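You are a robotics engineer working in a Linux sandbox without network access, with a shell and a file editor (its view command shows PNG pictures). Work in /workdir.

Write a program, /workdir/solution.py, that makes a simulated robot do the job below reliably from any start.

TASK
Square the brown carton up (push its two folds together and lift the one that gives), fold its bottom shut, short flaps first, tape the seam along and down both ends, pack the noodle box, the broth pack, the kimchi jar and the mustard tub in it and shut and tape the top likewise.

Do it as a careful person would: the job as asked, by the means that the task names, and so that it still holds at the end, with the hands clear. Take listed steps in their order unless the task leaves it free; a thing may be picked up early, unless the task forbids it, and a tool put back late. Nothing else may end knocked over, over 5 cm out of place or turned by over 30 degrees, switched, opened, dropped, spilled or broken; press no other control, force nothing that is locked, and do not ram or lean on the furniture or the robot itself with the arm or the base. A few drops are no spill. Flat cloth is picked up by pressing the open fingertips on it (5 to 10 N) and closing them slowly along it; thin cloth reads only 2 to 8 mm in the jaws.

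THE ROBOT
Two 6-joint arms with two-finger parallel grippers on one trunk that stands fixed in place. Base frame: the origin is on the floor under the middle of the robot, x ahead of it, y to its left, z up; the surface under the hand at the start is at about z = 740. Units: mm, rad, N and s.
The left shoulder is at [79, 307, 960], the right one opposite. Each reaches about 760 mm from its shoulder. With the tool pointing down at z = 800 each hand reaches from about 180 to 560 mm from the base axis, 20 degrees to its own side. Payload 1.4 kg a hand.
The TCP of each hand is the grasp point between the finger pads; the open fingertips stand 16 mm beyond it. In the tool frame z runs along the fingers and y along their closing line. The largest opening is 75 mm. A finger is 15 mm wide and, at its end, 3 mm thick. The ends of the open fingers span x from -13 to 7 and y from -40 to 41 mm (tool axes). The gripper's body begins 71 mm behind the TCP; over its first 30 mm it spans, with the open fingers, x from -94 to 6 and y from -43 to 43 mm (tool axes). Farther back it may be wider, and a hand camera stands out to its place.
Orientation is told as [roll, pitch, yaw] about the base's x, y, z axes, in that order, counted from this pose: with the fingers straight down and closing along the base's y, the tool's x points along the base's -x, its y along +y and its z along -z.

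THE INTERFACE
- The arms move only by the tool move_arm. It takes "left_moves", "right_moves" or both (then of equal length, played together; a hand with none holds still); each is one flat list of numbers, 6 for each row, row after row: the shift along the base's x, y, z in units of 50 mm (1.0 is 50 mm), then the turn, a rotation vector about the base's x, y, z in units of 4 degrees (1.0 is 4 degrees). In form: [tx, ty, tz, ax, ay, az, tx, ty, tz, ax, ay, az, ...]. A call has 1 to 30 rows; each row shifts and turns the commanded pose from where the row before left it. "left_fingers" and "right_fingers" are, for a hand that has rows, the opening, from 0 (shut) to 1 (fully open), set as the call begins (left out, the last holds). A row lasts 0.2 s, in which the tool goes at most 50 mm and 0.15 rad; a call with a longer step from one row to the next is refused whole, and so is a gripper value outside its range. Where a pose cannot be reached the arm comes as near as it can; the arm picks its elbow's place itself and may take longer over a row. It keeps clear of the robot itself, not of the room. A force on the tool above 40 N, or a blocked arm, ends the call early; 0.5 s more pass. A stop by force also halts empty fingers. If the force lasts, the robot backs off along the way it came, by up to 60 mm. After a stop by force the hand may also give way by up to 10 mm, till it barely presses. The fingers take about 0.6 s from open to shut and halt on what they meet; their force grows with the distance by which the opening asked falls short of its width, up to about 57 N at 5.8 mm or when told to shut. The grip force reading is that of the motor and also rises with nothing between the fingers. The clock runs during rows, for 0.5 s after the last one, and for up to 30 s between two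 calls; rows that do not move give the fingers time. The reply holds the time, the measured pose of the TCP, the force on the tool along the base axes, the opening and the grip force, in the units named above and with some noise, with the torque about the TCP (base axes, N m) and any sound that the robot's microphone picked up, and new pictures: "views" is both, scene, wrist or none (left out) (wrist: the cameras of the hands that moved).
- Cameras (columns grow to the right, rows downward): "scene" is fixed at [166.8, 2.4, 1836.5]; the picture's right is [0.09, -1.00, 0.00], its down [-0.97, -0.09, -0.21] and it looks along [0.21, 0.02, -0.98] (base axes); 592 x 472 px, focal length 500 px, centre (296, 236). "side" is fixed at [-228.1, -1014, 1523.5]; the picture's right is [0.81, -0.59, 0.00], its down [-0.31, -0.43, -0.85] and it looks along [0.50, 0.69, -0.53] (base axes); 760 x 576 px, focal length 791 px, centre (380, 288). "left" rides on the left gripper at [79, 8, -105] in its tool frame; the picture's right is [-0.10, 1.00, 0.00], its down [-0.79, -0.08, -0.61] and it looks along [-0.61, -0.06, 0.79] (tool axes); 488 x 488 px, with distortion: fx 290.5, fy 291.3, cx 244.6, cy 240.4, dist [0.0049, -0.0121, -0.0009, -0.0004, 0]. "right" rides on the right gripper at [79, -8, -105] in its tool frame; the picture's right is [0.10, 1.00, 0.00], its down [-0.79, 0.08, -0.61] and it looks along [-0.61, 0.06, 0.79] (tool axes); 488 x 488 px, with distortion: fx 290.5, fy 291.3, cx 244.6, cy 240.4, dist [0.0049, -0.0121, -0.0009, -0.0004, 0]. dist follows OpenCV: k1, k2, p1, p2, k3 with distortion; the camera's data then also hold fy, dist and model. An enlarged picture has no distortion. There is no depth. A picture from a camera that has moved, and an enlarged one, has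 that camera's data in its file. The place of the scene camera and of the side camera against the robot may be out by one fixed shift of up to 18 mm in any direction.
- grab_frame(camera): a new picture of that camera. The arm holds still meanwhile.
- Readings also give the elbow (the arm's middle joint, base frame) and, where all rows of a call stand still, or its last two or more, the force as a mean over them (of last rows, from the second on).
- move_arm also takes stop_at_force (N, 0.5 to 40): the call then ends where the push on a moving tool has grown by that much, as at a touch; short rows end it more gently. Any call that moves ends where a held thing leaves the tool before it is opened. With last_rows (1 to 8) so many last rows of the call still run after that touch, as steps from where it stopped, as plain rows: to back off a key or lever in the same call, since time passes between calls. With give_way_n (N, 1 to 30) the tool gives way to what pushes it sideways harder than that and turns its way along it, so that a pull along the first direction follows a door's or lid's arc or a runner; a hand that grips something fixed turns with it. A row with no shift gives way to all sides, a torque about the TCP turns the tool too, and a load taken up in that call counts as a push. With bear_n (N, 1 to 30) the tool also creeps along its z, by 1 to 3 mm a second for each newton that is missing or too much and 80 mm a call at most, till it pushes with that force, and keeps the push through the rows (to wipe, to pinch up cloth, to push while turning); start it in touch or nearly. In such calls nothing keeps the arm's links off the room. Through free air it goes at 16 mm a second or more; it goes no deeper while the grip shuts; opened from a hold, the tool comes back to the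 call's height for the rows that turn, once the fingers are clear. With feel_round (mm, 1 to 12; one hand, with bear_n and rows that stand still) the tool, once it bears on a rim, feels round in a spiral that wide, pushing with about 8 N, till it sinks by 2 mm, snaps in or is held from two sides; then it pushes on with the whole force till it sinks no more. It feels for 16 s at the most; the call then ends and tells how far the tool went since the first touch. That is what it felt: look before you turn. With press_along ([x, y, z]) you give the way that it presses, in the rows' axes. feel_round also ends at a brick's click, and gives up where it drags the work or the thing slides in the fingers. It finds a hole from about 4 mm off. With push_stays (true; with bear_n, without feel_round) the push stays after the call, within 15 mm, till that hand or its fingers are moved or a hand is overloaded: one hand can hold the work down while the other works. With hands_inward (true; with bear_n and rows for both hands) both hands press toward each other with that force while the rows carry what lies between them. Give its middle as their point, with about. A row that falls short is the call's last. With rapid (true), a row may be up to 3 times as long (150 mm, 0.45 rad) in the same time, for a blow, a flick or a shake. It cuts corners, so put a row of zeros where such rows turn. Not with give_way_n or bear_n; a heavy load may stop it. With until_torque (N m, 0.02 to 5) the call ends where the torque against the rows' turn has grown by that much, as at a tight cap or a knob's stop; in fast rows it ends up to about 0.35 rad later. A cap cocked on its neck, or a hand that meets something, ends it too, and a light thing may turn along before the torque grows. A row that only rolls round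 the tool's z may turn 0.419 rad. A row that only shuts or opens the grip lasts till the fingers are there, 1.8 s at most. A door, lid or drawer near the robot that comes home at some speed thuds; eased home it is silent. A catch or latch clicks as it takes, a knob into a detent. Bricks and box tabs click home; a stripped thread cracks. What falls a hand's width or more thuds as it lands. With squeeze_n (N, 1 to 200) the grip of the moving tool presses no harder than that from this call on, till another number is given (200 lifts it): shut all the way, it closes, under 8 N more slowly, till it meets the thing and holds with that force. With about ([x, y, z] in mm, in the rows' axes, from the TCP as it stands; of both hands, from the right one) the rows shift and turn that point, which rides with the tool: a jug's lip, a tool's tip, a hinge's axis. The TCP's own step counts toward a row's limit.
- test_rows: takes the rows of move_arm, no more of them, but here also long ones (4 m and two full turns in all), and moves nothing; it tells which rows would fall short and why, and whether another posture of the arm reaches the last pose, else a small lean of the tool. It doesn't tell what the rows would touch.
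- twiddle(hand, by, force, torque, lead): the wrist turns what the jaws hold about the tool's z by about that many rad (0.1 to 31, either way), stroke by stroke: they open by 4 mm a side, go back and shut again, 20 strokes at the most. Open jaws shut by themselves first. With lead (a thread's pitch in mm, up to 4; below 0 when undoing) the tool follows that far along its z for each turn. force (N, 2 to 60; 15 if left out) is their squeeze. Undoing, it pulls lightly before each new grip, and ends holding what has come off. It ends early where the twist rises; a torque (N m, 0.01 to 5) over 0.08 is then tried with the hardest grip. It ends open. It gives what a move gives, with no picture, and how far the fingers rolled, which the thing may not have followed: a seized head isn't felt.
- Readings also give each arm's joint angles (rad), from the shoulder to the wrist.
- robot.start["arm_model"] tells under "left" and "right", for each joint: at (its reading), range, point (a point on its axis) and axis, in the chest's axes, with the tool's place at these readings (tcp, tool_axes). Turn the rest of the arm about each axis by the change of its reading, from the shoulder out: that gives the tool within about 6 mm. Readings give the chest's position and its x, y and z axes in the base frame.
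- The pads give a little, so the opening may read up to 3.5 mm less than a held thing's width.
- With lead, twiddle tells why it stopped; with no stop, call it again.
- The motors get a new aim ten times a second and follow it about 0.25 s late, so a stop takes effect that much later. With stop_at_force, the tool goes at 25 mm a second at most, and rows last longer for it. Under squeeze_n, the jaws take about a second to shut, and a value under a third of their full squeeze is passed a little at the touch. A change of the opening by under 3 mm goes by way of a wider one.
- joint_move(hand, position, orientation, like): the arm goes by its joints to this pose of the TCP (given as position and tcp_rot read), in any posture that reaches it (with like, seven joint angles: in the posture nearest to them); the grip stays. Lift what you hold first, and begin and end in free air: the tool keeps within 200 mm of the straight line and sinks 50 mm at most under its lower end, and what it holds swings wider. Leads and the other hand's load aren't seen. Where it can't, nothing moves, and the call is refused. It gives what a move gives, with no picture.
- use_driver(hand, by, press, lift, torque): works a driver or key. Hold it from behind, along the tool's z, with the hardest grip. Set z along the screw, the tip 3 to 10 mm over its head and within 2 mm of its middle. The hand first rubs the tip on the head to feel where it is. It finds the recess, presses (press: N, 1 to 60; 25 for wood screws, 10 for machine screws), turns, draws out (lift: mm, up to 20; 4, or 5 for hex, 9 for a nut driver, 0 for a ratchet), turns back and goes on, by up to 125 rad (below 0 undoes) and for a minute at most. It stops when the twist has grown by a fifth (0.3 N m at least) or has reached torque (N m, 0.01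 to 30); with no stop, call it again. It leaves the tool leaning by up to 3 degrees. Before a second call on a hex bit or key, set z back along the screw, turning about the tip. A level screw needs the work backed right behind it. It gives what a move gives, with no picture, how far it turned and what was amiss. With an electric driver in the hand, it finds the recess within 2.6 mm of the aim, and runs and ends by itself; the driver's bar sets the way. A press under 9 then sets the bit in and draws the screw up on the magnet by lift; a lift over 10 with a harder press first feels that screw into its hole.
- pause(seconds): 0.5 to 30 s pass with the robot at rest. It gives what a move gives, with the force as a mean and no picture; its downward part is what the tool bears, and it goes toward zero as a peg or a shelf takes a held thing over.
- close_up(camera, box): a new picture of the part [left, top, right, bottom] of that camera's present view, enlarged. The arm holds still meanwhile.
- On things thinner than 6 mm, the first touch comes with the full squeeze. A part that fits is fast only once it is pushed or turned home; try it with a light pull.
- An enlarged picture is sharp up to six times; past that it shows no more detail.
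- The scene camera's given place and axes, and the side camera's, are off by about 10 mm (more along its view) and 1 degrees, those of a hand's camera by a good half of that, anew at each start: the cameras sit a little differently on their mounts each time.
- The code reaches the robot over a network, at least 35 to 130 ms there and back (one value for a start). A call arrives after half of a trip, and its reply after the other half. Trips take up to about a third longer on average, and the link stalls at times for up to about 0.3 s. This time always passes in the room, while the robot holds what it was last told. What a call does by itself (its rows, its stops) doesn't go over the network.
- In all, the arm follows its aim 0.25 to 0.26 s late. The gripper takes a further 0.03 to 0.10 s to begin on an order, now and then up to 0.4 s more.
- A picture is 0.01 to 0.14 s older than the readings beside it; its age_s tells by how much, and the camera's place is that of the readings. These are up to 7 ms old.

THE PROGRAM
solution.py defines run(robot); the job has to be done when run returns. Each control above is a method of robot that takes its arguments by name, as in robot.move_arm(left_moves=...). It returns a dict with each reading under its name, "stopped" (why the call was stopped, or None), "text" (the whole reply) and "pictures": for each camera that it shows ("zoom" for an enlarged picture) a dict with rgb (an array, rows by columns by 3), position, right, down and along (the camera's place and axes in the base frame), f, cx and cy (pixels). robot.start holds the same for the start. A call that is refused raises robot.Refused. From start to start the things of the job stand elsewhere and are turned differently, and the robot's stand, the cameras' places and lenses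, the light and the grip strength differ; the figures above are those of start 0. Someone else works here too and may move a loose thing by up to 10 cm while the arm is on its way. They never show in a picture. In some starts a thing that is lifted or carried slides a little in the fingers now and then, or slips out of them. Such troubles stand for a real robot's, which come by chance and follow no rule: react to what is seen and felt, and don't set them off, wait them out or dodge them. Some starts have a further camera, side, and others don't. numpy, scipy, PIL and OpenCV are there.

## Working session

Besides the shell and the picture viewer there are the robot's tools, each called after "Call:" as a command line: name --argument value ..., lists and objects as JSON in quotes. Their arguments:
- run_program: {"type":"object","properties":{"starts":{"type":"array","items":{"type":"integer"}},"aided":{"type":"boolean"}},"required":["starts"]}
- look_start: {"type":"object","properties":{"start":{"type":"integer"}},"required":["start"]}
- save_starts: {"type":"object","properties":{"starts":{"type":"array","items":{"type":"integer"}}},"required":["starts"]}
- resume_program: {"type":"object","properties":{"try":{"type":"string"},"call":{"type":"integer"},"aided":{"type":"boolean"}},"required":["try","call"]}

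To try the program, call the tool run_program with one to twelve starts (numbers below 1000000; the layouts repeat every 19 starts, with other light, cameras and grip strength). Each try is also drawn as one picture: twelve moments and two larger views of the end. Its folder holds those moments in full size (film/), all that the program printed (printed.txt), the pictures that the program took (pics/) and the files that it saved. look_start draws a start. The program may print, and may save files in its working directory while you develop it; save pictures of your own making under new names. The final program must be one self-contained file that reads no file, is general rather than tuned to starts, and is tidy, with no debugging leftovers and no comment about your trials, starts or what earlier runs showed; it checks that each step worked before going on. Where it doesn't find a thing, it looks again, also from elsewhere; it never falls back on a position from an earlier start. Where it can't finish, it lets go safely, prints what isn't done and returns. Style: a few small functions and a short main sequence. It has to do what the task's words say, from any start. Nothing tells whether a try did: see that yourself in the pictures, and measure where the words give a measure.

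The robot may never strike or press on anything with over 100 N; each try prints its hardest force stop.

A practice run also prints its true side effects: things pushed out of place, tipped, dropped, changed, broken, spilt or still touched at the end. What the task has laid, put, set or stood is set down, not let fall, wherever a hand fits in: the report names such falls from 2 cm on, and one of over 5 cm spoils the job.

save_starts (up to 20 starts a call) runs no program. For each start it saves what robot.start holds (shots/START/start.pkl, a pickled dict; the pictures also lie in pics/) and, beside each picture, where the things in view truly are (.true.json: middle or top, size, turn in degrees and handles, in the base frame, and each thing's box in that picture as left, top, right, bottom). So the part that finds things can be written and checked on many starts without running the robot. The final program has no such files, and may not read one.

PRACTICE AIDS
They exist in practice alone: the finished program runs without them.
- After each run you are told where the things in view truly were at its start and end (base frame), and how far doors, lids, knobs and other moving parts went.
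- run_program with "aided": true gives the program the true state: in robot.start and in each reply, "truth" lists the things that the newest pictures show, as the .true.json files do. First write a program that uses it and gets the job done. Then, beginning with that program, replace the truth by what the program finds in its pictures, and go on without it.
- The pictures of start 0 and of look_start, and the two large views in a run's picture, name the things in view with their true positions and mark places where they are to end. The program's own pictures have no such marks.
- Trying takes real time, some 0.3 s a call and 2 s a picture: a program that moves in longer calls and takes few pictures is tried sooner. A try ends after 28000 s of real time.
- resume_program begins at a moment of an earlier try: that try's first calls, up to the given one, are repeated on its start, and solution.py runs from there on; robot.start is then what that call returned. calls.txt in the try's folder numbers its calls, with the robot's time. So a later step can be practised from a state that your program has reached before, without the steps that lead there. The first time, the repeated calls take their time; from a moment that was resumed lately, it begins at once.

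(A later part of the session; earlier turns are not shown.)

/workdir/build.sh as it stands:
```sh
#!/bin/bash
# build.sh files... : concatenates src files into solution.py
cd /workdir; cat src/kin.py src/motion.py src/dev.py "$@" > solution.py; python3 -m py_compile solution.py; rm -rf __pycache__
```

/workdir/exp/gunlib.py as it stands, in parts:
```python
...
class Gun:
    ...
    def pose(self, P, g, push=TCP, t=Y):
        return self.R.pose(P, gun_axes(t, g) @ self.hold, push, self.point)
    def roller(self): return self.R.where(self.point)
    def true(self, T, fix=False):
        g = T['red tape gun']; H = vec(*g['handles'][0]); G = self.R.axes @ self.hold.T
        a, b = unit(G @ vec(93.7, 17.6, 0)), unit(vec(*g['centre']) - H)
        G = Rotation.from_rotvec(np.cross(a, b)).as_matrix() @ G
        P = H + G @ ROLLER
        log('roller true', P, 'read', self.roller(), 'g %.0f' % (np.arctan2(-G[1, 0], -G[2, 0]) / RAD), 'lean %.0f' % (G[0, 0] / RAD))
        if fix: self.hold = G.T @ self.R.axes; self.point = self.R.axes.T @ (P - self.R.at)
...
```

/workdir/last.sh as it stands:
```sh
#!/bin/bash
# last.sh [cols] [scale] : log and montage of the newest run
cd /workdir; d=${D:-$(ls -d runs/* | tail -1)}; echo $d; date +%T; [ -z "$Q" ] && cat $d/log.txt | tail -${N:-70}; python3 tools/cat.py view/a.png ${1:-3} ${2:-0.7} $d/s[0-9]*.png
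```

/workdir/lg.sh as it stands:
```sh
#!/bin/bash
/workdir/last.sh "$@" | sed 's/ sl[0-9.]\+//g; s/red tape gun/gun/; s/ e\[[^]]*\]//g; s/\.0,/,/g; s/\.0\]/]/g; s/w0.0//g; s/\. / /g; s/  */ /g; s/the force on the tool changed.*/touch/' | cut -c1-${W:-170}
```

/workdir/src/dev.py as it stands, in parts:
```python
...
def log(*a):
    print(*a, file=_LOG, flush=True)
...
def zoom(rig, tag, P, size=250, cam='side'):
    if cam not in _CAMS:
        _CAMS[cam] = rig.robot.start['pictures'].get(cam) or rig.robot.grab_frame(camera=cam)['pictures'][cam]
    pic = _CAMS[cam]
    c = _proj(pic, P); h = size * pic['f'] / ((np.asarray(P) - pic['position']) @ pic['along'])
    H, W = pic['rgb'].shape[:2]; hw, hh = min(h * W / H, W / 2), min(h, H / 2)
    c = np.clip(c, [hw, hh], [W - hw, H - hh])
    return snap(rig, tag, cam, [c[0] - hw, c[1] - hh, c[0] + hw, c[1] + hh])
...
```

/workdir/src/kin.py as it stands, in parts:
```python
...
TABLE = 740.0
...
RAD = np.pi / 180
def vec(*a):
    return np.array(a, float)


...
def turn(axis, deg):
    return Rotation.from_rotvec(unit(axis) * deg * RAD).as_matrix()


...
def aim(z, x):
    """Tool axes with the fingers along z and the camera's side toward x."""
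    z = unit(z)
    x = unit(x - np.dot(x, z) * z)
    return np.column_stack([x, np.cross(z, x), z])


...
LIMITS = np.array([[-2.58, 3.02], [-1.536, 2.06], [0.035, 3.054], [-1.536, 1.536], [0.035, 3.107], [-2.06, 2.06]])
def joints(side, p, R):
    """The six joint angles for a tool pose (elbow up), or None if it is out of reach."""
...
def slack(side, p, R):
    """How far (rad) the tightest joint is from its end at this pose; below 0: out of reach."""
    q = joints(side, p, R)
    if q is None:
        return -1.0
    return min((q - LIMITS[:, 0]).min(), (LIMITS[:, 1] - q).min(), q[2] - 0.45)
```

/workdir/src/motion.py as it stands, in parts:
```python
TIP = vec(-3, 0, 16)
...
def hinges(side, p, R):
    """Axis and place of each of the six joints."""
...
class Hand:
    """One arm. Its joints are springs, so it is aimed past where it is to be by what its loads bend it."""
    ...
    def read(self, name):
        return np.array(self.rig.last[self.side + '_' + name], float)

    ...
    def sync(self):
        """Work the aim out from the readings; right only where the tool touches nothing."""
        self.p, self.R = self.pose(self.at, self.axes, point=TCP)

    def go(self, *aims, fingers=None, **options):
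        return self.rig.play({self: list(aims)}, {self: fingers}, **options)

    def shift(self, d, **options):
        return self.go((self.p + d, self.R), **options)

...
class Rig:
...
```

Call:
run_program --starts '[6]' --aided true

```text
start 6: the program ran to its end; ended at 52 s after 32 calls; force stops 0; side effects: carton left is still touched; tape gun is still touched; picture: runs/032_start6/film.png
truly, at the start (base frame, mm): brown carton middle [396.0, -35.0, 742.0], turned -90.0 degrees; noodle box middle [411.0, 259.0, 757.0], turned -8.0 degrees; brown carton inside top [346.0, -35.0, 818.0], turned -90.0 degrees; broth pack middle [429.0, 158.0, 772.0], turned -113.0 degrees; kimchi jar middle [604.0, 205.0, 770.0], turned -64.0 degrees; mustard tub middle [568.0, 332.0, 760.0], turned -113.0 degrees; brown carton front bottom flap middle [302.0, -35.0, 742.0], turned to 0.0 degrees (shut 90.0, open 0.0); brown carton left bottom flap middle [306.0, 0.0, 748.0], turned to 0.0 degrees (shut 90.0, open 0.0); brown carton back bottom flap middle [301.0, -185.0, 751.0], turned to 0.0 degrees (shut 90.0, open 0.0); brown carton left wall middle [396.0, 0.0, 748.0], turned to 2.0 degrees (shut 90.0, open 0.0); brown carton right bottom flap middle [305.0, -220.0, 744.0], turned to -0.0 degrees (shut 90.0, open 0.0); brown carton back wall middle [395.0, -185.0, 751.0], turned to 178.0 degrees (shut 90.0, open 0.0); splash pan middle [375.0, 410.0, 749.0], turned -78.0 degrees; brown carton right wall middle [395.0, -221.0, 744.0], turned to 2.0 degrees (shut 90.0, open 0.0); brown carton left top flap middle [486.0, -1.0, 748.0], turned to 0.0 degrees (shut 90.0, open 0.0); brown carton front top flap middle [490.0, -36.0, 742.0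], turned to 0.0 degrees (shut 90.0, open 0.0)
truly, at the end (base frame, mm): brown carton middle [401.0, -49.0, 742.0], turned -91.0 degrees; noodle box middle [411.0, 259.0, 757.0], turned -8.0 degrees; brown carton inside top [352.0, -47.0, 818.0], turned -91.0 degrees; broth pack middle [429.0, 158.0, 772.0], turned -113.0 degrees; kimchi jar middle [604.0, 205.0, 770.0], turned -64.0 degrees; mustard tub middle [568.0, 332.0, 760.0], turned -113.0 degrees; brown carton left wall middle [402.0, -13.0, 748.0], turned to 2.0 degrees (shut 90.0, open 0.0); red tape gun middle [439.0, -133.0, 913.0], turned -92.0 degrees; brown carton left top flap middle [492.0, -16.0, 748.0], turned to 0.0 degrees (shut 90.0, open 0.0); brown carton front top flap middle [495.0, -51.0, 742.0], turned to 0.1 degrees (shut 90.0, open 0.0); brown carton left bottom flap middle [312.0, -11.0, 748.0], turned to 0.0 degrees (shut 90.0, open 0.0); brown carton front bottom flap middle [307.0, -46.0, 742.0], turned to 0.0 degrees (shut 90.0, open 0.0); brown carton back wall middle [398.0, -198.0, 751.0], turned to 178.0 degrees (shut 90.0, open 0.0); brown carton back top flap middle [491.0, -201.0, 751.0], turned to 0.0 degrees (shut 90.0, open 0.0); brown carton right top flap middle [487.0, -236.0, 744.0], turned to 0.0 degrees (shut 90.0, open 0.0); brown carton right wall middle [397.0, -234.0, 744.0], turned to 2.0 degrees (shut 90.0, open 0.0)
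truly, parts that move: brown carton front bottom flap turns from 90 (shut) to 0 (open) degrees: 0 at the start, 0 to 0 on the way, 0 at the end; brown carton left bottom flap turns from 90 (shut) to 0 (open) degrees: 0 at the start, 0 to 0 on the way, 0 at the end; brown carton back bottom flap turns from 90 (shut) to 0 (open) degrees: 0 at the start, 0 to 0 on the way, 0 at the end; brown carton left wall turns from 90 (shut) to 0 (open) degrees: 2 at the start, 2 to 2 on the way, 2 at the end; brown carton right bottom flap turns from 90 (shut) to 0 (open) degrees: -0 at the start, -0 to -0 on the way, -0 at the end; brown carton back wall turns from 90 (shut) to 0 (open) degrees: 178 at the start, 178 to 178 on the way, 178 at the end; brown carton right wall turns from 90 (shut) to 0 (open) degrees: 2 at the start, 2 to 2 on the way, 2 at the end; brown carton left top flap turns from 90 (shut) to 0 (open) degrees: 0 at the start, 0 to 0 on the way, 0 at the end
```

```bash
cd /workdir && sed -i 's/| cut -c1/| sed "s\/ [lrfb][WBT]=-\\?0\\b\/\/g" | cut -c1/' lg.sh && W=250 ./lg.sh 4 0.5
```

```text
runs/032_start6
21:16:07
TRUTH gun rW=2 lW=2 bW=178 brown carton [400, -43, 742] yaw-91.0 tilt0 gun [490, -385, 769] yaw-1.0 tilt0
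TRUTH gun lW=2 bW=178 brown carton [400, -46, 742] yaw-91.0 tilt0 gun [509, -407, 769] yaw52.0 tilt0
 t35.0 r p[ 452 -407 1010] er3.3 F[ 3 -1 -3.] w21.8 
 t40.4 r p[ 438 -218 1032] er1.9 F[ 0 -0 -3.] w21.8 
 t41.4 r p[ 442 -212 972] er2.9 F[ 0 -0 -4.] w21.8 
TRUTH near rW=2 lW=2 bW=178 brown carton [401, -48, 742] yaw-91.0 tilt0 gun [433, -248, 944] yaw-94.0 tilt88
roller true [ 428.8 -268.4 795.6] read [ 440.4 -258.3 790.5] g 28 lean -2
 t43.2 r p[ 448 -212 945] er1.2 F[-0 1 -2.] w21.8 
 t45.2 r p[ 448 -174 944] er1.8 F[-1 -1 -2.] w21.8 
TRUTH f2 rW=2 lW=2 bW=178 brown carton [401, -48, 742] yaw-91.0 tilt0 gun [440, -209, 914] yaw-89.0 tilt90
roller true [ 439.5 -221.7 764.6] read [ 440.5 -221.5 764.7] g 25 lean -0
 t46.4 r p[ 447 -174 944] er0.8 F[-0 1 1.] w21.8 
 t48.3 r p[ 447 -136 943] er1.1 F[-1 -0 -0.] w21.8 
TRUTH f4 rW=2 lW=2 bW=178 brown carton [401, -48, 742] yaw-91.0 tilt0 gun [440, -171, 914] yaw-90.0 tilt90
roller true [ 439.6 -183.7 764.6] read [ 438.5 -183.7 763.7] g 25 lean -0
 t49.4 r p[ 447 -135 942] er1.8 F[-1 0 5.] w21.8 
 t51.4 r p[446 -97 941] er1.9 F[-0 -2 2.] w21.8 
TRUTH f8 rW=2 lW=2 bW=178 brown carton [401, -49, 742] yaw-91.0 tilt0 gun [439, -133, 913] yaw-92.0 tilt89
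roller true [ 436.8 -148.9 764.3] read [ 434.9 -147.5 762.5] g 27 lean -1
(576, 1520, 3)
```

View /workdir/view/a.png

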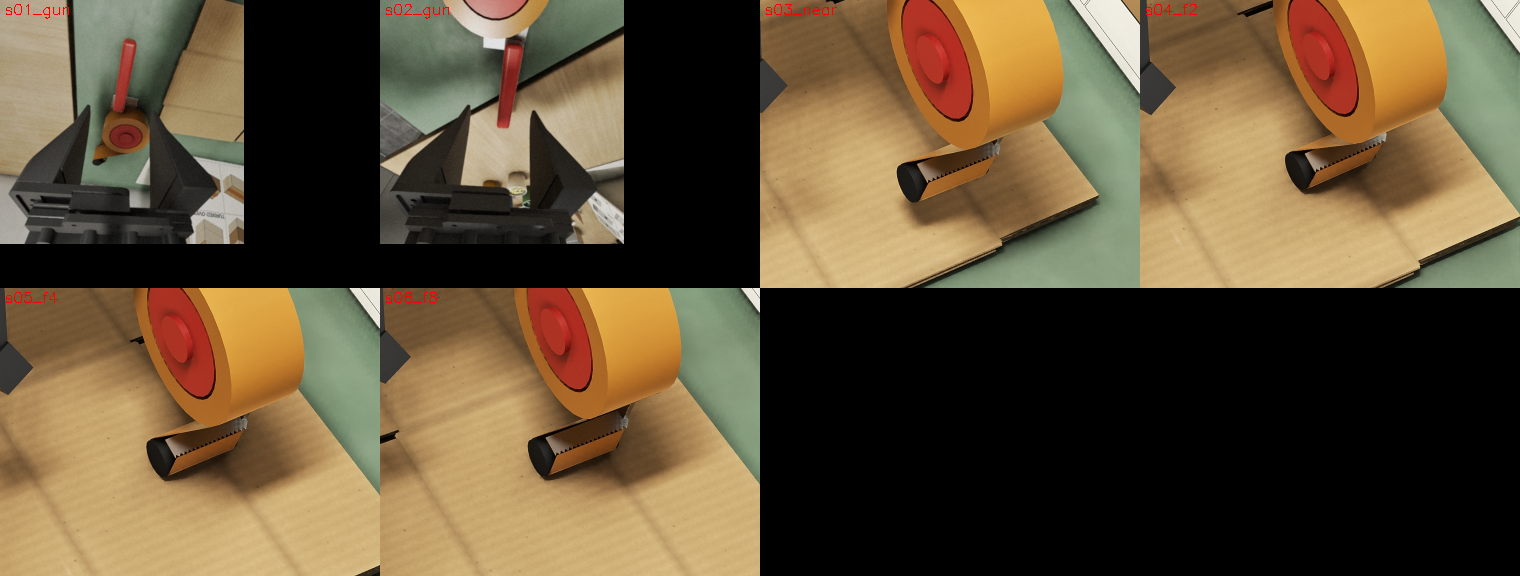

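```bash
cd /workdir && tail -12 runs/032_start6/calls.txt | tr '\n' ';'; cat > exp/g4.py <<'E'
def run(robot):
    rig = Rig(robot); L, R = rig.left, rig.right
    gun = Gun(R)
    def look(tag, s=90):
        T, _ = zoom(rig, tag, gun.roller(), s); gun.true(T, tag == 'near')
    look('near')
    for g, f, y0, y1 in ((60, 5, -270, -240), (60, 14, -240, -210), (80, 10, -210, -180), (0, 10, -270, -240), (-25, 10, -240, -210), (-38, 10, -210, -180)):
        R.go(gun.pose(vec(450, y0, 785), g), speed=100)
        R.go(gun.pose(vec(450, y0, 764), g, -f * Z), speed=30)
        R.go(gun.pose(vec(450, y1, 764), g, -f * Z), speed=30)
        look('g%df%d' % (g, f))
        R.go(gun.pose(vec(450, y1, 785), g), speed=100)
E
./build.sh exp/gunlib.py exp/g4.py
```

```text
21 40.4 s move_arm;22 41.4 s move_arm;23 41.4 s close_up;24 43.2 s move_arm;25 45.2 s move_arm;26 45.3 s close_up;27 46.4 s move_arm;28 48.3 s move_arm;29 48.4 s close_up;30 49.4 s move_arm;31 51.4 s move_arm;32 51.5 s close_up;
```

Call:
resume_program --try "032_start6" --call 22 --aided true

```text
start 6: the program ran to its end; ended at 83 s after 32 calls; force stops 1, the hardest at 42 N; side effects: carton left is still touched; tape gun is still touched; picture: runs/033_start6/film.png
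truly, at the start (base frame, mm): brown carton middle [396.0, -35.0, 742.0], turned -90.0 degrees; noodle box middle [411.0, 259.0, 757.0], turned -8.0 degrees; brown carton inside top [346.0, -35.0, 818.0], turned -90.0 degrees; broth pack middle [429.0, 158.0, 772.0], turned -113.0 degrees; kimchi jar middle [604.0, 205.0, 770.0], turned -64.0 degrees; mustard tub middle [568.0, 332.0, 760.0], turned -113.0 degrees; brown carton front bottom flap middle [302.0, -35.0, 742.0], turned to 0.0 degrees (shut 90.0, open 0.0); brown carton left bottom flap middle [306.0, 0.0, 748.0], turned to 0.0 degrees (shut 90.0, open 0.0); brown carton back bottom flap middle [301.0, -185.0, 751.0], turned to 0.0 degrees (shut 90.0, open 0.0); brown carton left wall middle [396.0, 0.0, 748.0], turned to 2.0 degrees (shut 90.0, open 0.0); brown carton right bottom flap middle [305.0, -220.0, 744.0], turned to -0.0 degrees (shut 90.0, open 0.0); brown carton back wall middle [395.0, -185.0, 751.0], turned to 178.0 degrees (shut 90.0, open 0.0); splash pan middle [375.0, 410.0, 749.0], turned -78.0 degrees; brown carton right wall middle [395.0, -221.0, 744.0], turned to 2.0 degrees (shut 90.0, open 0.0); brown carton left top flap middle [486.0, -1.0, 748.0], turned to 0.0 degrees (shut 90.0, open 0.0); brown carton front top flap middle [490.0, -36.0, 742.0], turned to 0.0 degrees (shut 90.0, open 0.0)
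truly, at the end (base frame, mm): brown carton middle [409.0, -48.0, 742.0], turned -94.0 degrees; noodle box middle [411.0, 259.0, 757.0], turned -8.0 degrees; brown carton inside top [359.0, -44.0, 818.0], turned -94.0 degrees; broth pack middle [429.0, 158.0, 772.0], turned -113.0 degrees; kimchi jar middle [604.0, 205.0, 770.0], turned -64.0 degrees; mustard tub middle [568.0, 332.0, 760.0], turned -113.0 degrees; brown carton left wall middle [411.0, -13.0, 748.0], turned to 2.0 degrees (shut 90.0, open 0.0); red tape gun middle [453.0, -308.0, 862.0], turned 91.0 degrees; brown carton left top flap middle [501.0, -19.0, 748.0], turned to 0.0 degrees (shut 90.0, open 0.0); brown carton front top flap middle [502.0, -55.0, 742.0], turned to 0.2 degrees (shut 90.0, open 0.0); brown carton left bottom flap middle [322.0, -6.0, 748.0], turned to 0.0 degrees (shut 90.0, open 0.0); brown carton front bottom flap middle [315.0, -40.0, 742.0], turned to 0.0 degrees (shut 90.0, open 0.0); brown carton right top flap middle [484.0, -239.0, 744.0], turned to -0.0 degrees (shut 90.0, open 0.0); brown carton right wall middle [394.0, -232.0, 744.0], turned to 2.0 degrees (shut 90.0, open 0.0); brown carton back top flap middle [491.0, -204.0, 751.0], turned to 0.4 degrees (shut 90.0, open 0.0); brown carton back wall middle [397.0, -197.0, 751.0], turned to 178.0 degrees (shut 90.0, open 0.0)
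truly, parts that move: brown carton front bottom flap turns from 90 (shut) to 0 (open) degrees: 0 at the start, 0 to 0 on the way, 0 at the end; brown carton left bottom flap turns from 90 (shut) to 0 (open) degrees: 0 at the start, 0 to 0 on the way, 0 at the end; brown carton back bottom flap turns from 90 (shut) to 0 (open) degrees: 0 at the start, 0 to 0 on the way, 0 at the end; brown carton left wall turns from 90 (shut) to 0 (open) degrees: 2 at the start, 2 to 2 on the way, 2 at the end; brown carton right bottom flap turns from 90 (shut) to 0 (open) degrees: -0 at the start, -0 to -0 on the way, -0 at the end; brown carton back wall turns from 90 (shut) to 0 (open) degrees: 178 at the start, 178 to 178 on the way, 178 at the end; brown carton right wall turns from 90 (shut) to 0 (open) degrees: 2 at the start, 2 to 2 on the way, 2 at the end; brown carton left top flap turns from 90 (shut) to 0 (open) degrees: 0 at the start, 0 to 0 on the way, 0 at the end
```

```bash
cd /workdir && W=250 ./lg.sh 4 0.5 | grep -v "^TRUTH"
```

```text
runs/033_start6
21:21:20
roller true [ 428.8 -268.4 795.6] read [ 440.2 -258.5 790.6] g 28 lean -2
 t43.4 r p[ 457 -130 904] er1.7 F[ 0 -0 -3.] w21.8 
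 t45.0 r p[ 457 -129 884] er2.5 F[ 0 -1 1.] w21.8 
 t46.7 r p[ 457 -100 882] er3.4 F[-1 -1 2.] w21.8 
roller true [ 447.5 -242 763.8] read [ 448.7 -240.3 760.2] g 60 lean -1
 t47.8 r p[ 459 -101 904] er1.4 F[ 0 1 -6.] w21.8 
 t48.6 r p[ 459 -101 904] er1.4 F[-0 -1 -4.] w21.8 
 t50.8 r p[459 -94 885] er8.2 F[ 0 2 10.] w21.8 
 t52.6 r p[457 -69 881] er10.4 F[-1 -2 6.] w21.8 
roller true [ 446.9 -209.6 762 ] read [ 448.8 -205.3 755.2] g 60 lean -1
 t53.9 r p[457 -70 904] er1.3 F[ 0 -1 -5.] w21.8 
 t55.4 r p[453 -44 862] er7.2 F[-5 -6 4.] w21.8 
 t57.1 r p[454 -46 853] er6.8 F[-16 -14 26.] w21.8 
 t58.5 r p[448 -48 856] er1.8 F[-2 -3 3.] w21.8 STOP stopped in row 4 (right hand): the force on the tool passed its limit at 42 N (the readings are from after the
roller true [ 416.7 -206.6 764.6] read [ 420.6 -205.2 760.7] g 71 lean -9
 t59.8 r p[454 -25 855] er11.9 F[ -7 -15 4.] w21.8 
 t63.8 r p[ 460 -299 958] er3.6 F[-1 0 -4.] w21.8 
 t66.8 r p[ 460 -299 945] er10.3 F[-2 -0 10.] w21.8 
 t68.3 r p[ 460 -272 946] er11.0 F[ 0 -2 7.] w21.8 
roller true [ 464.8 -232.5 765.8] read [ 464.2 -233.8 764.3] g -2 lean 3
 t69.8 r p[ 460 -268 960] er3.0 F[-1 0 -3.] w21.8 
 t71.4 r p[ 457 -342 924] er3.1 F[ 0 0 -2.] w21.8 
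 t74.0 r p[ 460 -343 910] er9.7 F[-2 -3 8.] w21.8 
 t75.6 r p[ 460 -316 910] er10.6 F[ 0 -1 7.] w21.8 
roller true [ 460.8 -197.4 767.1] read [ 461.2 -202.1 763 ] g -29 lean 2
 t77.1 r p[ 459 -314 927] er2.7 F[-1 -0 -3.] w21.8 
 t78.3 r p[ 460 -345 899] er2.9 F[-0 1 -2.] w21.8 
 t79.3 r p[ 459 -344 894] er3.1 F[ 0 1 -3.] w21.8 
 ! right hand out of reach, approached as far as the arm can: row 2 (row 2: joint 4 at its end (1 is at the shoulder); short by 8.0 mm and 0.017 rad)
 t81.5 r p[ 459 -323 889] er7.1 F[-1 -0 7.] w21.8 
roller true [ 455.3 -181.8 767.8] read [ 454.4 -185.9 763.4] g -39 lean 0
 t82.8 r p[ 458 -321 910] er3.2 F[ 0 -0 -5.] w21.8 
(576, 1520, 3)
```

View /workdir/view/a.png

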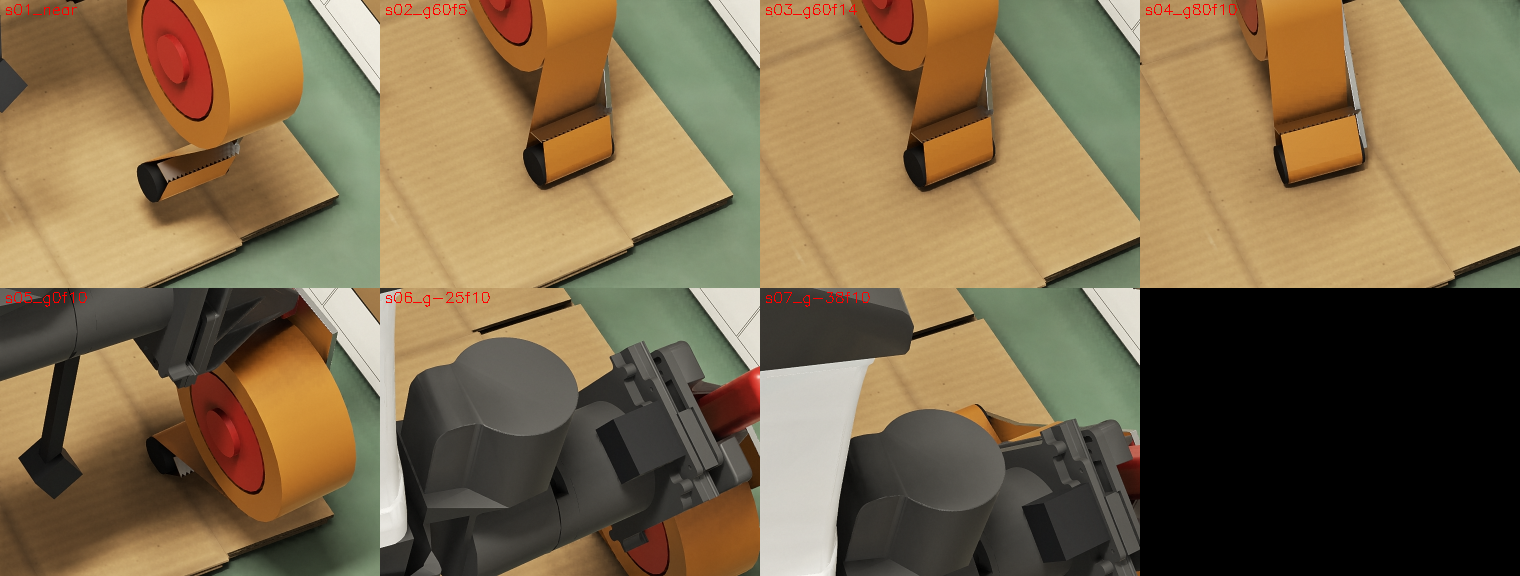

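```bash
cd /workdir && python3 -c "
import cv2
a=cv2.imread('runs/033_start6/film.png'); print(a.shape); h=a.shape[0]; cv2.imwrite('view/a.png',a[int(h*0.55):])"
```

```text
(1000, 1280, 3)
```

View /workdir/view/a.png

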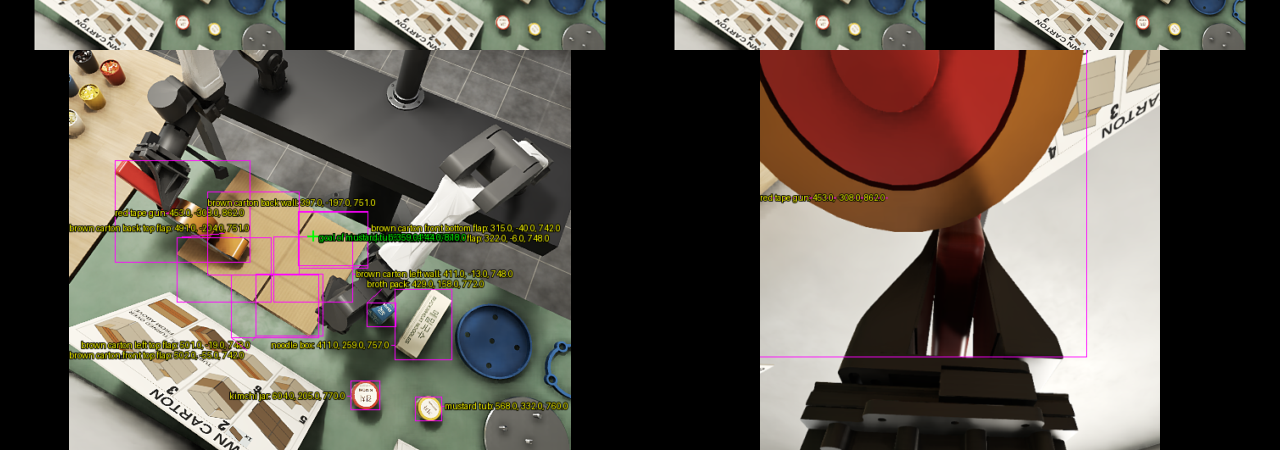

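```bash
cd /workdir && cat > tools/rollkin.py <<'E'
exec(open('src/kin.py').read()+open('src/motion.py').read())
def tool(s,phi,th):
    a=turn(Y,th)@X; inward=-s*Y
    return aim(np.cos(phi*RAD)*a+np.sin(phi*RAD)*inward, a)
def score(side,cx,cy,phi,th0,case):
    s=1 if side=='left' else -1; w=9; plat=999; low=999
    for t in (0,22,45,68,90):
        Q=turn(Y,t); c,si=np.cos(t*RAD),np.sin(t*RAD)
        if case==1: z=131*si+78*c; off=vec(-30,0,0)
        if case==2: z=131*c+78*si; off=vec(0,0,0)
        if case==3: z=59*si+78*c; off=vec(-30,0,0)
        P=vec(cx,cy+s*114,740+z+8)+Q@off
        R=tool(s,phi,th0+t); p=P-R@TIP
        w=min(w,slack(side,p,R))
        H=hinges(side,p,R)
        for pt,r in ((H[3][1],45),(H[4][1],45),(p+R@vec(80,0,-122),25),(p+R@vec(-96,0,-70),15),(p+R@vec(-20,62,-55),5),(p+R@vec(-20,-62,-55),5)):
            plat=min(plat,np.hypot(max(pt[0]-160,0),max(pt[2]-860,0))-r); low=min(low,pt[2]-r-740)
    return w,plat,low
for cx,cy in ((340,-90),(400,-90),(400,-160),(460,-90),(460,-160)):
  print(cx,cy)
  for phi in (55,62,70):
    print('  phi',phi,'  '.join('th%d:'%th+'/'.join('%.2f'%min(score(sd,cx,cy,phi,th,c)[0] for c in (1,2,3)) for sd in ('left','right'))+'(%d,%d)'%(min(score(sd,cx,cy,phi,th,c)[1] for c in (1,2,3) for sd in ('left','right')),min(score('left',cx,cy,phi,th,c)[2] for c in (1,2,3))) for th in (-30,-15,0,15)))
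E
python3 tools/rollkin.py
```

```text
340 -90
  phi 55 th-30:-1.23/-1.88(-45,-49)  th-15:-1.15/-1.75(-45,-5)  th0:-0.98/-1.50(-45,19)  th15:-0.69/-0.99(-32,35)
  phi 62 th-30:-1.21/-2.05(-45,-38)  th-15:-1.13/-1.87(-45,0)  th0:-0.99/-1.35(-45,19)  th15:-0.75/-0.24(-38,33)
  phi 70 th-30:-1.15/-1.92(-45,-25)  th-15:-1.08/-2.09(-45,7)  th0:-0.96/-1.04(-45,19)  th15:-0.76/-0.87(-45,31)
400 -90
  phi 55 th-30:-1.04/-1.56(-41,-50)  th-15:-0.94/-1.38(-36,-6)  th0:-0.74/-1.07(-45,19)  th15:-0.43/-0.49(-20,35)
  phi 62 th-30:-1.00/-1.63(-22,-40)  th-15:-0.90/-1.40(-16,0)  th0:-0.72/-0.94(-28,19)  th15:-0.45/-0.18(-11,33)
  phi 70 th-30:-0.93/-1.91(2,-26)  th-15:-0.83/-1.69(3,6)  th0:-0.68/-0.80(-6,19)  th15:-0.45/-0.35(3,31)
400 -160
  phi 55 th-30:-0.82/-1.97(-17,-49)  th-15:-0.69/-1.83(-14,-5)  th0:-0.49/-0.91(-37,19)  th15:-0.19/-0.38(-11,35)
  phi 62 th-30:-0.79/-1.29(-3,-38)  th-15:-0.67/-1.23(-2,0)  th0:-0.50/-1.05(-6,19)  th15:-0.24/-0.89(-2,33)
  phi 70 th-30:-0.72/-0.98(12,-24)  th-15:-0.62/-0.92(12,7)  th0:-0.48/-1.05(9,19)  th15:-0.28/-0.96(12,31)
460 -90
  phi 55 th-30:-0.85/-1.27(18,-51)  th-15:-0.72/-1.06(21,-6)  th0:-0.50/-0.71(13,19)  th15:-0.19/-0.16(26,35)
  phi 62 th-30:-0.80/-1.31(35,-41)  th-15:-0.67/-1.05(37,-1)  th0:-0.48/-0.62(30,19)  th15:-0.20/-0.07(43,33)
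  phi 70 th-30:-0.72/-1.48(59,-28)  th-15:-0.60/-1.17(59,5)  th0:-0.42/-0.50(52,19)  th15:-0.19/-0.16(60,31)
460 -160
  phi 55 th-30:-0.66/-1.54(27,-50)  th-15:-0.52/-1.28(33,-6)  th0:-0.32/-0.62(18,19)  th15:-0.03/-0.29(39,35)
  phi 62 th-30:-0.61/-1.77(49,-39)  th-15:-0.49/-1.62(49,0)  th0:-0.31/-0.52(36,19)  th15:-0.06/-0.50(50,33)
  phi 70 th-30:-0.54/-1.25(66,-25)  th-15:-0.43/-1.10(66,6)  th0:-0.28/-0.89(63,19)  th15:-0.08/-1.07(67,31)
```

```bash
cd /workdir && cat > tools/rollkin2.py <<'E'
exec(open('src/kin.py').read()+open('src/motion.py').read())
def tool(s,phi,th,cam):
    a=turn(Y,th)@X; inward=-s*Y
    return aim(np.cos(phi*RAD)*a+np.sin(phi*RAD)*inward, cam*a)
for side,s in (('left',1),('right',-1)):
 for P in ((370,-90,830),(400,-90,900),(460,-160,830)):
  for cam in (1,-1):
    print(side,P,'cam away' if cam==1 else 'cam to wall', ' th: -30 -15 0 15 ... 150')
    for phi in (20,35,50,62,75):
        out=[]
        for th in range(-30,151,15):
            R=tool(s,phi,th,cam); p=vec(*P)+s*114*Y-R@TIP; q=joints(side,p,R)
            if q is None: out.append('  x  '); continue
            m=np.minimum(q-LIMITS[:,0],LIMITS[:,1]-q); out.append('%4.1f '%m.min() if m.min()>0.05 else '  J%d '%(m.argmin()+1))
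        print('   %d'%phi,''.join(out))
E
python3 tools/rollkin2.py
```

```text
left (370, -90, 830) cam away  th: -30 -15 0 15 ... 150
   20   J4   J4   J4  0.1  0.5  0.7  0.8  1.1  0.8  0.5  0.1   x    x  
   35   J4   J4   J4   J4  0.4  0.5  0.7  0.9  1.0  0.8  0.4   J4   x  
   50   J4   J4   J4   J4  0.1  0.4  0.5  0.7  0.8  0.7  0.6  0.3   J4 
   62   J4   J4   J4   J4   J4  0.3  0.5  0.6  0.6  0.5  0.4  0.3  0.2 
   75   J4   J4   J4   J4   J4  0.1  0.4  0.5  0.4  0.3  0.2  0.2  0.1 
left (370, -90, 830) cam to wall  th: -30 -15 0 15 ... 150
   20   J4   J4   J4   J4  0.1   J6   J6   J6   J6   J6  0.1   J4   x  
   35   J4   J4   J4   J4  0.2  0.1   J6   J6   J6   J6  0.1  0.1   J4 
   50   J4   J4   J4   J4  0.1  0.1  0.1   J6   J6   J6   J6  0.1  0.1 
   62   J4   J4   J4   J4   J4  0.1   J6   J6   J6   J6   J6   J6   J6 
   75   J4   J4   J4   J4   J4  0.1   J6   J6   J6   J6   J6   J6   J6 
left (400, -90, 900) cam away  th: -30 -15 0 15 ... 150
   20   J4   J4   J4  0.4  0.6  0.8  1.1  0.9  0.5  0.1   x    x    x  
   35   J4   J4   J4  0.2  0.5  0.7  0.9  1.1  0.8  0.4   J4   x    x  
   50   J4   J4   J4  0.1  0.4  0.5  0.7  0.9  0.8  0.7  0.4   J4   x  
   62   J4   J4   J4   J4  0.4  0.5  0.7  0.7  0.6  0.5  0.4  0.3   J4 
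   75   J4   J4   J4   J4  0.3  0.5  0.5  0.4  0.4  0.3  0.2  0.2  0.1 
left (400, -90, 900) cam to wall  th: -30 -15 0 15 ... 150
   20   J4   J4   J4  0.2  0.1   J6   J6   J6   J6   J6   J4   x    x  
   35   J4   J4   J4  0.1  0.2  0.1  0.1   J6   J6  0.1  0.1   J4   J4 
   50   J4   J4   J4  0.1  0.3  0.2  0.1   J6   J6   J6  0.1  0.1   J4 
   62   J4   J4   J4  0.1  0.3  0.2  0.1   J6   J6   J6   J6   J6  0.1 
   75   J4   J4   J4  0.1  0.2  0.1   J6   J6   J6   J6   J6   J6   J6 
left (460, -160, 830) cam away  th: -30 -15 0 15 ... 150
   20   J4   J4   J4  0.4  0.9  1.1  1.2  0.9  0.5   x    x    x    x  
   35   J4   J4   J4  0.2  0.7  1.0  1.1  1.2  0.8  0.4   x    x    x  
   50   J4   J4   J4  0.1  0.5  0.8  1.0  0.9  0.8  0.7  0.3   x    x  
   62   J4   J4   J4   J4  0.3  0.6  0.8  0.7  0.6  0.5  0.4  0.3   x  
   75   J4   J4   J4   J4  0.2  0.4  0.6  0.5  0.5  0.4  0.3  0.2  0.2 
left (460, -160, 830) cam to wall  th: -30 -15 0 15 ... 150
   20   J4   J4   J4  0.2  0.1   J6   J6   J6   J6   J6   x    x    x  
   35   J4   J4   J4  0.1  0.2  0.1   J6   J6   J6   J6   J6   x    x  
   50   J4   J4   J4  0.1  0.2  0.1   J6   J6   J6   J6   J6   J6   x  
   62   J4   J4   J4  0.2  0.2  0.1   J6   J6   J6   J6   J6   J6   J6 
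   75   J4   J4  0.1  0.2  0.2   J6   J6   J6   J6   J6   J6   J6   J6 
right (370, -90, 830) cam away  th: -30 -15 0 15 ... 150
   20   J4   J4   J4   J4   J3  0.2  0.4  0.7  0.7  0.5  0.1   J4   x  
   35   J4   J4   J4   J4   J3  0.1  0.4  0.6  0.6  0.5  0.2   J4   J4 
   50   J4   J4   J4   J4  0.1  0.2  0.4  0.4  0.4  0.4  0.2   J4   J4 
   62   J4   J4   J4   J4  0.1  0.1  0.1  0.1  0.2  0.2  0.1   J4   J4 
   75   J4   J4   J4   J6   J6   J6   J6   J6   J6   J6   J4   J4   J4 
right (370, -90, 830) cam to wall  th: -30 -15 0 15 ... 150
   20   J4   J4   J4   J4   J3  0.2  0.4  0.5  0.5  0.5  0.2   J4   J4 
   35   J4   J4   J4   J4  0.2  0.3  0.5  0.7  0.7  0.5  0.2   J4   J4 
   50   J4   J4   J4   J4  0.4  0.5  0.6  0.6  0.7  0.5  0.3   J4   J4 
   62   J4   J4   J4  0.2  0.2  0.3  0.4  0.5  0.5  0.5  0.2   J4   J4 
   75   J4   J4   J4   J5  0.1  0.2  0.2  0.3  0.3  0.3  0.1   J4   J4 
right (400, -90, 900) cam away  th: -30 -15 0 15 ... 150
   20   J4   J4   J4   J3  0.2  0.4  0.7  0.7  0.5  0.1   J4   x    x  
   35   J4   J4   J4   J3  0.2  0.4  0.6  0.6  0.5  0.2   J4   J4   x  
   50   J4   J4   J4  0.1  0.2  0.4  0.4  0.4  0.4  0.2   J4   J4   J4 
   62   J4   J4   J4  0.2  0.2  0.1  0.1  0.2  0.2  0.1   J4   J4   J4 
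   75   J4   J4   J4   J6   J6   J6   J6   J6   J6   J4   J4   J4   J4 
right (400, -90, 900) cam to wall  th: -30 -15 0 15 ... 150
   20   J4   J4   J4   J3  0.2  0.4  0.5  0.5  0.5  0.2   J4   J4   x  
   35   J4   J4   J4  0.2  0.3  0.5  0.7  0.7  0.5  0.2   J4   J4   J4 
   50   J4   J4   J4  0.4  0.5  0.5  0.6  0.6  0.5  0.2   J4   J4   J4 
   62   J4   J4   J4  0.2  0.2  0.3  0.4  0.4  0.4  0.2   J4   J4   J4 
   75   J4   J4   J4   J5  0.1  0.2  0.2  0.3  0.2  0.1   J4   J4   J4 
right (460, -160, 830) cam away  th: -30 -15 0 15 ... 150
   20   J4   J4   J4   J4  0.3  0.5  0.5  0.5  0.5  0.2   x    x    x  
   35   J4   J4   J4   J4  0.4  0.3  0.3  0.3  0.4  0.1   J4   x    x  
   50   J4   J4   J4  0.2  0.1  0.1  0.1  0.1  0.2   J4   J4   x    x  
   62   J4   J4   J4   J6   J6   J6   J6   J6   J6   J4   J4   x    x  
   75   J4   J4   J4   J6   J6   J6   J6   J6   J6   J4   J4   x    x  
right (460, -160, 830) cam to wall  th: -30 -15 0 15 ... 150
   20   J4   J4   J4   J4  0.4  0.6  0.7  0.7  0.6  0.2   J4   x    x  
   35   J4   J4   J4  0.2  0.6  0.7  0.8  0.9  0.5  0.1   J4   x    x  
   50   J4   J4   J4  0.3  0.4  0.5  0.6  0.6  0.4  0.1   J4   x    x  
   62   J4   J4   J4  0.1  0.2  0.3  0.4  0.4  0.2   J4   J4   J4   x  
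   75   J4   J4   J4   J4   J4   J4   J4   J4   J4   J4   J4   J4   J4 
```

```bash
cd /workdir && cat > exp/rolllib.py <<'E'
HALF = 113.5
def leaning(inward, phi, theta):
    a = turn(Y, theta) @ X
    return aim(np.cos(phi * RAD) * a + np.sin(phi * RAD) * inward, a)

def roll(rig, c, c1, outline, spot, look=None):
    """c: wall centre before; c1: xy after; outline: corners (x, z) about the centre; spot: where the hands press"""
    L, R = rig.left, rig.right
    def poses(t, gap, force, lift):
        Q = turn(Y, t)
        z = TABLE - min((Q @ vec(x, 0, z))[2] for x, z in outline) + lift
        mid = vec(*(c[:2] + (c1[:2] - c[:2]) * t / 90), z) + Q @ spot
        return {L: L.pose(mid + (HALF + gap) * Y, leaning(-Y, 52, 36 + t), -force * Y),
                R: R.pose(mid - (HALF + gap) * Y, leaning(Y, 42, 42 + t * 0.65), force * Y)}
    def play(steps, fingers=None, **o):
        ps = [poses(*s) for s in steps]
        return rig.play({h: [p[h] for p in ps] for h in (L, R)}, fingers, **o)
    play([(0, 50, 0, 90), (0, 20, 0, 0)], {L: 50 / 75, R: 0})
    L.sync(); R.sync()
    play([(0, 0, 0, 0), (0, 0, 6, 0)], speed=40)
    if look: look('grip')
    play([(0, 0, 6, 10)] + [(t, 0, 6, 12) for t in range(9, 46, 9)], speed=100)
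    if look: look('half')
    play([(t, 0, 6, 12) for t in range(54, 91, 9)], speed=100)
    if look: look('air')
    play([(90, 0, 6, -1)], speed=30)
    play([(90, 0, 0, -1), (90, 25, 0, 0)], speed=40)
    if look: look('down')
    play([(60, 60, 0, 60)])
E
cat > exp/r1.py <<'E'
def run(robot):
    rig = Rig(robot); L, R = rig.left, rig.right
    R.shift(vec(0, -60, 20))
    def look(tag):
        T, _ = zoom(rig, tag, (391, -100, 870), 220)
        log([(k, T[k]['centre']) for k in ('left wall', 'right wall', 'back wall') if k in T])
    c = vec(391, -98, 818)
    roll(rig, c, c, [(x, z) for x in (-131, 131) for z in (-78.5, 78.5)], vec(-30, 0, 40), look)
    look('end')
E
./build.sh exp/rolllib.py exp/r1.py
```

```text
(no output)
```

Call:
resume_program --try "027_start6" --call 29 --aided true

```text
start 6: the program ran to its end; ended at 65 s after 14 calls; force stops 0; side effects: none; picture: runs/034_start6/film.png
truly, at the start (base frame, mm): brown carton middle [396.0, -35.0, 742.0], turned -90.0 degrees; noodle box middle [411.0, 259.0, 757.0], turned -8.0 degrees; brown carton inside top [346.0, -35.0, 818.0], turned -90.0 degrees; broth pack middle [429.0, 158.0, 772.0], turned -113.0 degrees; kimchi jar middle [604.0, 205.0, 770.0], turned -64.0 degrees; mustard tub middle [568.0, 332.0, 760.0], turned -113.0 degrees; brown carton front bottom flap middle [302.0, -35.0, 742.0], turned to 0.0 degrees (shut 90.0, open 0.0); brown carton left bottom flap middle [306.0, 0.0, 748.0], turned to 0.0 degrees (shut 90.0, open 0.0); brown carton back bottom flap middle [301.0, -185.0, 751.0], turned to 0.0 degrees (shut 90.0, open 0.0); brown carton left wall middle [396.0, 0.0, 748.0], turned to 2.0 degrees (shut 90.0, open 0.0); brown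 carton right bottom flap middle [305.0, -220.0, 744.0], turned to -0.0 degrees (shut 90.0, open 0.0); brown carton back wall middle [395.0, -185.0, 751.0], turned to 178.0 degrees (shut 90.0, open 0.0); splash pan middle [375.0, 410.0, 749.0], turned -78.0 degrees; brown carton right wall middle [395.0, -221.0, 744.0], turned to 2.0 degrees (shut 90.0, open 0.0); brown carton left top flap middle [486.0, -1.0, 748.0], turned to 0.0 degrees (shut 90.0, open 0.0); brown carton front top flap middle [490.0, -36.0, 742.0], turned to 0.0 degrees (shut 90.0, open 0.0)
truly, at the end (base frame, mm): brown carton middle [283.0, -89.0, 871.0], turned -101.0 degrees; noodle box middle [411.0, 259.0, 757.0], turned -8.0 degrees; brown carton inside top [358.0, -103.0, 921.0], turned -101.0 degrees; broth pack middle [432.0, 161.0, 772.0], turned -112.0 degrees; kimchi jar middle [604.0, 205.0, 770.0], turned -64.0 degrees; mustard tub middle [568.0, 332.0, 760.0], turned -113.0 degrees; brown carton left bottom flap middle [381.0, 9.0, 961.0], turned to 1.3 degrees (shut 90.0, open 0.0); brown carton right bottom flap middle [337.0, -209.0, 961.0], turned to 1.0 degrees (shut 90.0, open 0.0); brown carton left wall middle [381.0, 10.0, 871.0], turned to 92.8 degrees (shut 90.0, open 0.0); brown carton right wall middle [337.0, -209.0, 871.0], turned to 92.8 degrees (shut 90.0, open 0.0); brown carton back bottom flap middle [434.0, -111.0, 965.0], turned to 1.4 degrees (shut 90.0, open 0.0); brown carton back wall middle [435.0, -111.0, 871.0], turned to 87.2 degrees (shut 90.0, open 0.0); brown carton front bottom flap middle [283.0, -89.0, 965.0], turned to 0.0 degrees (shut 90.0, open 0.0); brown carton left top flap middle [381.0, 10.0, 782.0], turned to 0.3 degrees (shut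 90.0, open 0.0); brown carton right top flap middle [337.0, -209.0, 782.0], turned to -0.1 degrees (shut 90.0, open 0.0); red tape gun middle [490.0, -385.0, 769.0], turned -1.0 degrees
truly, parts that move: brown carton front bottom flap turns from 90 (shut) to 0 (open) degrees: 0 at the start, 0 to 0 on the way, 0 at the end; brown carton left bottom flap turns from 90 (shut) to 0 (open) degrees: 0 at the start, 0 to 1.5 on the way, 1.3 at the end; brown carton back bottom flap turns from 90 (shut) to 0 (open) degrees: 0 at the start, 0 to 2.7 on the way, 1.4 at the end; brown carton left wall turns from 90 (shut) to 0 (open) degrees: 2 at the start, 2 to 94 on the way, 92.8 at the end; brown carton right bottom flap turns from 90 (shut) to 0 (open) degrees: -0 at the start, -0 to 5.3 on the way, 1 at the end; brown carton back wall turns from 90 (shut) to 0 (open) degrees: 178 at the start, 86 to 178 on the way, 87.2 at the end; brown carton right wall turns from 90 (shut) to 0 (open) degrees: 2 at the start, 2 to 94 on the way, 92.8 at the end; brown carton left top flap turns from 90 (shut) to 0 (open) degrees: 0 at the start, 0 to 0.3 on the way, 0.3 at the end
```

```bash
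cd /workdir && W=250 ./lg.sh 3 0.6
```

```text
runs/034_start6
21:24:39
 t47.8 r p[ 385 -284 970] er0.4 F[-2 0 -1.] 
 t52.6 l p[352 50 868] er0.2 F[1 1 1.] w50.3 | r p[ 354 -247 868] er0.7 F[ 0 -1 1.] 
 t54.4 l p[358 31 863] er5.5 F[-3 10 4.] w50.0 | r p[ 357 -224 865] er6.1 F[ 1 -9 -0.] 
TRUTH grip rW=92 lW=92 bW=88 rB=3 brown carton [397, -100, 742] yaw-89.0 tilt0
[('left wall', [396, 14, 819]), ('right wall', [398, -210, 819]), ('back wall', [397, -95, 895])]
 t57.4 l p[398 33 954] er5.2 F[-3 8 -2.] w50.3 | r p[ 398 -224 958] er5.9 F[-1 -8 -1.] 
TRUTH half rW=94 lW=94 bW=86 rB=2 brown carton [342, -106, 826] yaw-90.0 tilt41
[('left wall', [391, 11, 885]), ('right wall', [392, -212, 884]), ('back wall', [442, -95, 942])]
 t60.1 l p[452 23 947] er4.5 F[ 8 22 23.] w50.0 | r p[ 433 -230 927] er5.7 F[ -2 -20 12.] 
TRUTH air rW=92 lW=92 bW=88 lB=2 rB=5 bB=3 brown carton [347, -106, 846] yaw-92.0 tilt59
[('left wall', [416, 6, 886]), ('right wall', [409, -217, 886]), ('back wall', [478, -105, 926])]
 t61.4 l p[452 22 940] er5.7 F[ 5 24 25.] w50.0 | r p[ 428 -230 920] er5.3 F[ 2 -27 21.] 
 t63.5 l p[438 54 905] er0.1 F[ 3 -0 1.] w50.3 | r p[ 434 -250 908] er0.7 F[-1 0 -0.] 
TRUTH down rW=93 lW=93 bW=87 lB=1 rB=1 bB=1 brown carton [283, -89, 871] yaw-101.0 tilt90 gun [490, -385, 769] yaw-1.0 tilt0
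[('left wall', [381, 10, 871]), ('right wall', [337, -209, 871]), ('back wall', [435, -111, 871])]
 t65.2 l p[ 413 90 1005] er0.1 F[ 3 -0 1.] w50.3 | r p[ 410 -284 1005] er0.4 F[ 1 0 -0.] 
TRUTH end rW=93 lW=93 bW=87 lB=1 rB=1 bB=1 brown carton [283, -89, 871] yaw-101.0 tilt90 gun [490, -385, 769] yaw-1.0 tilt0
[('left wall', [381, 10, 871]), ('right wall', [337, -209, 871]), ('back wall', [435, -111, 871])]
(692, 1368, 3)
```

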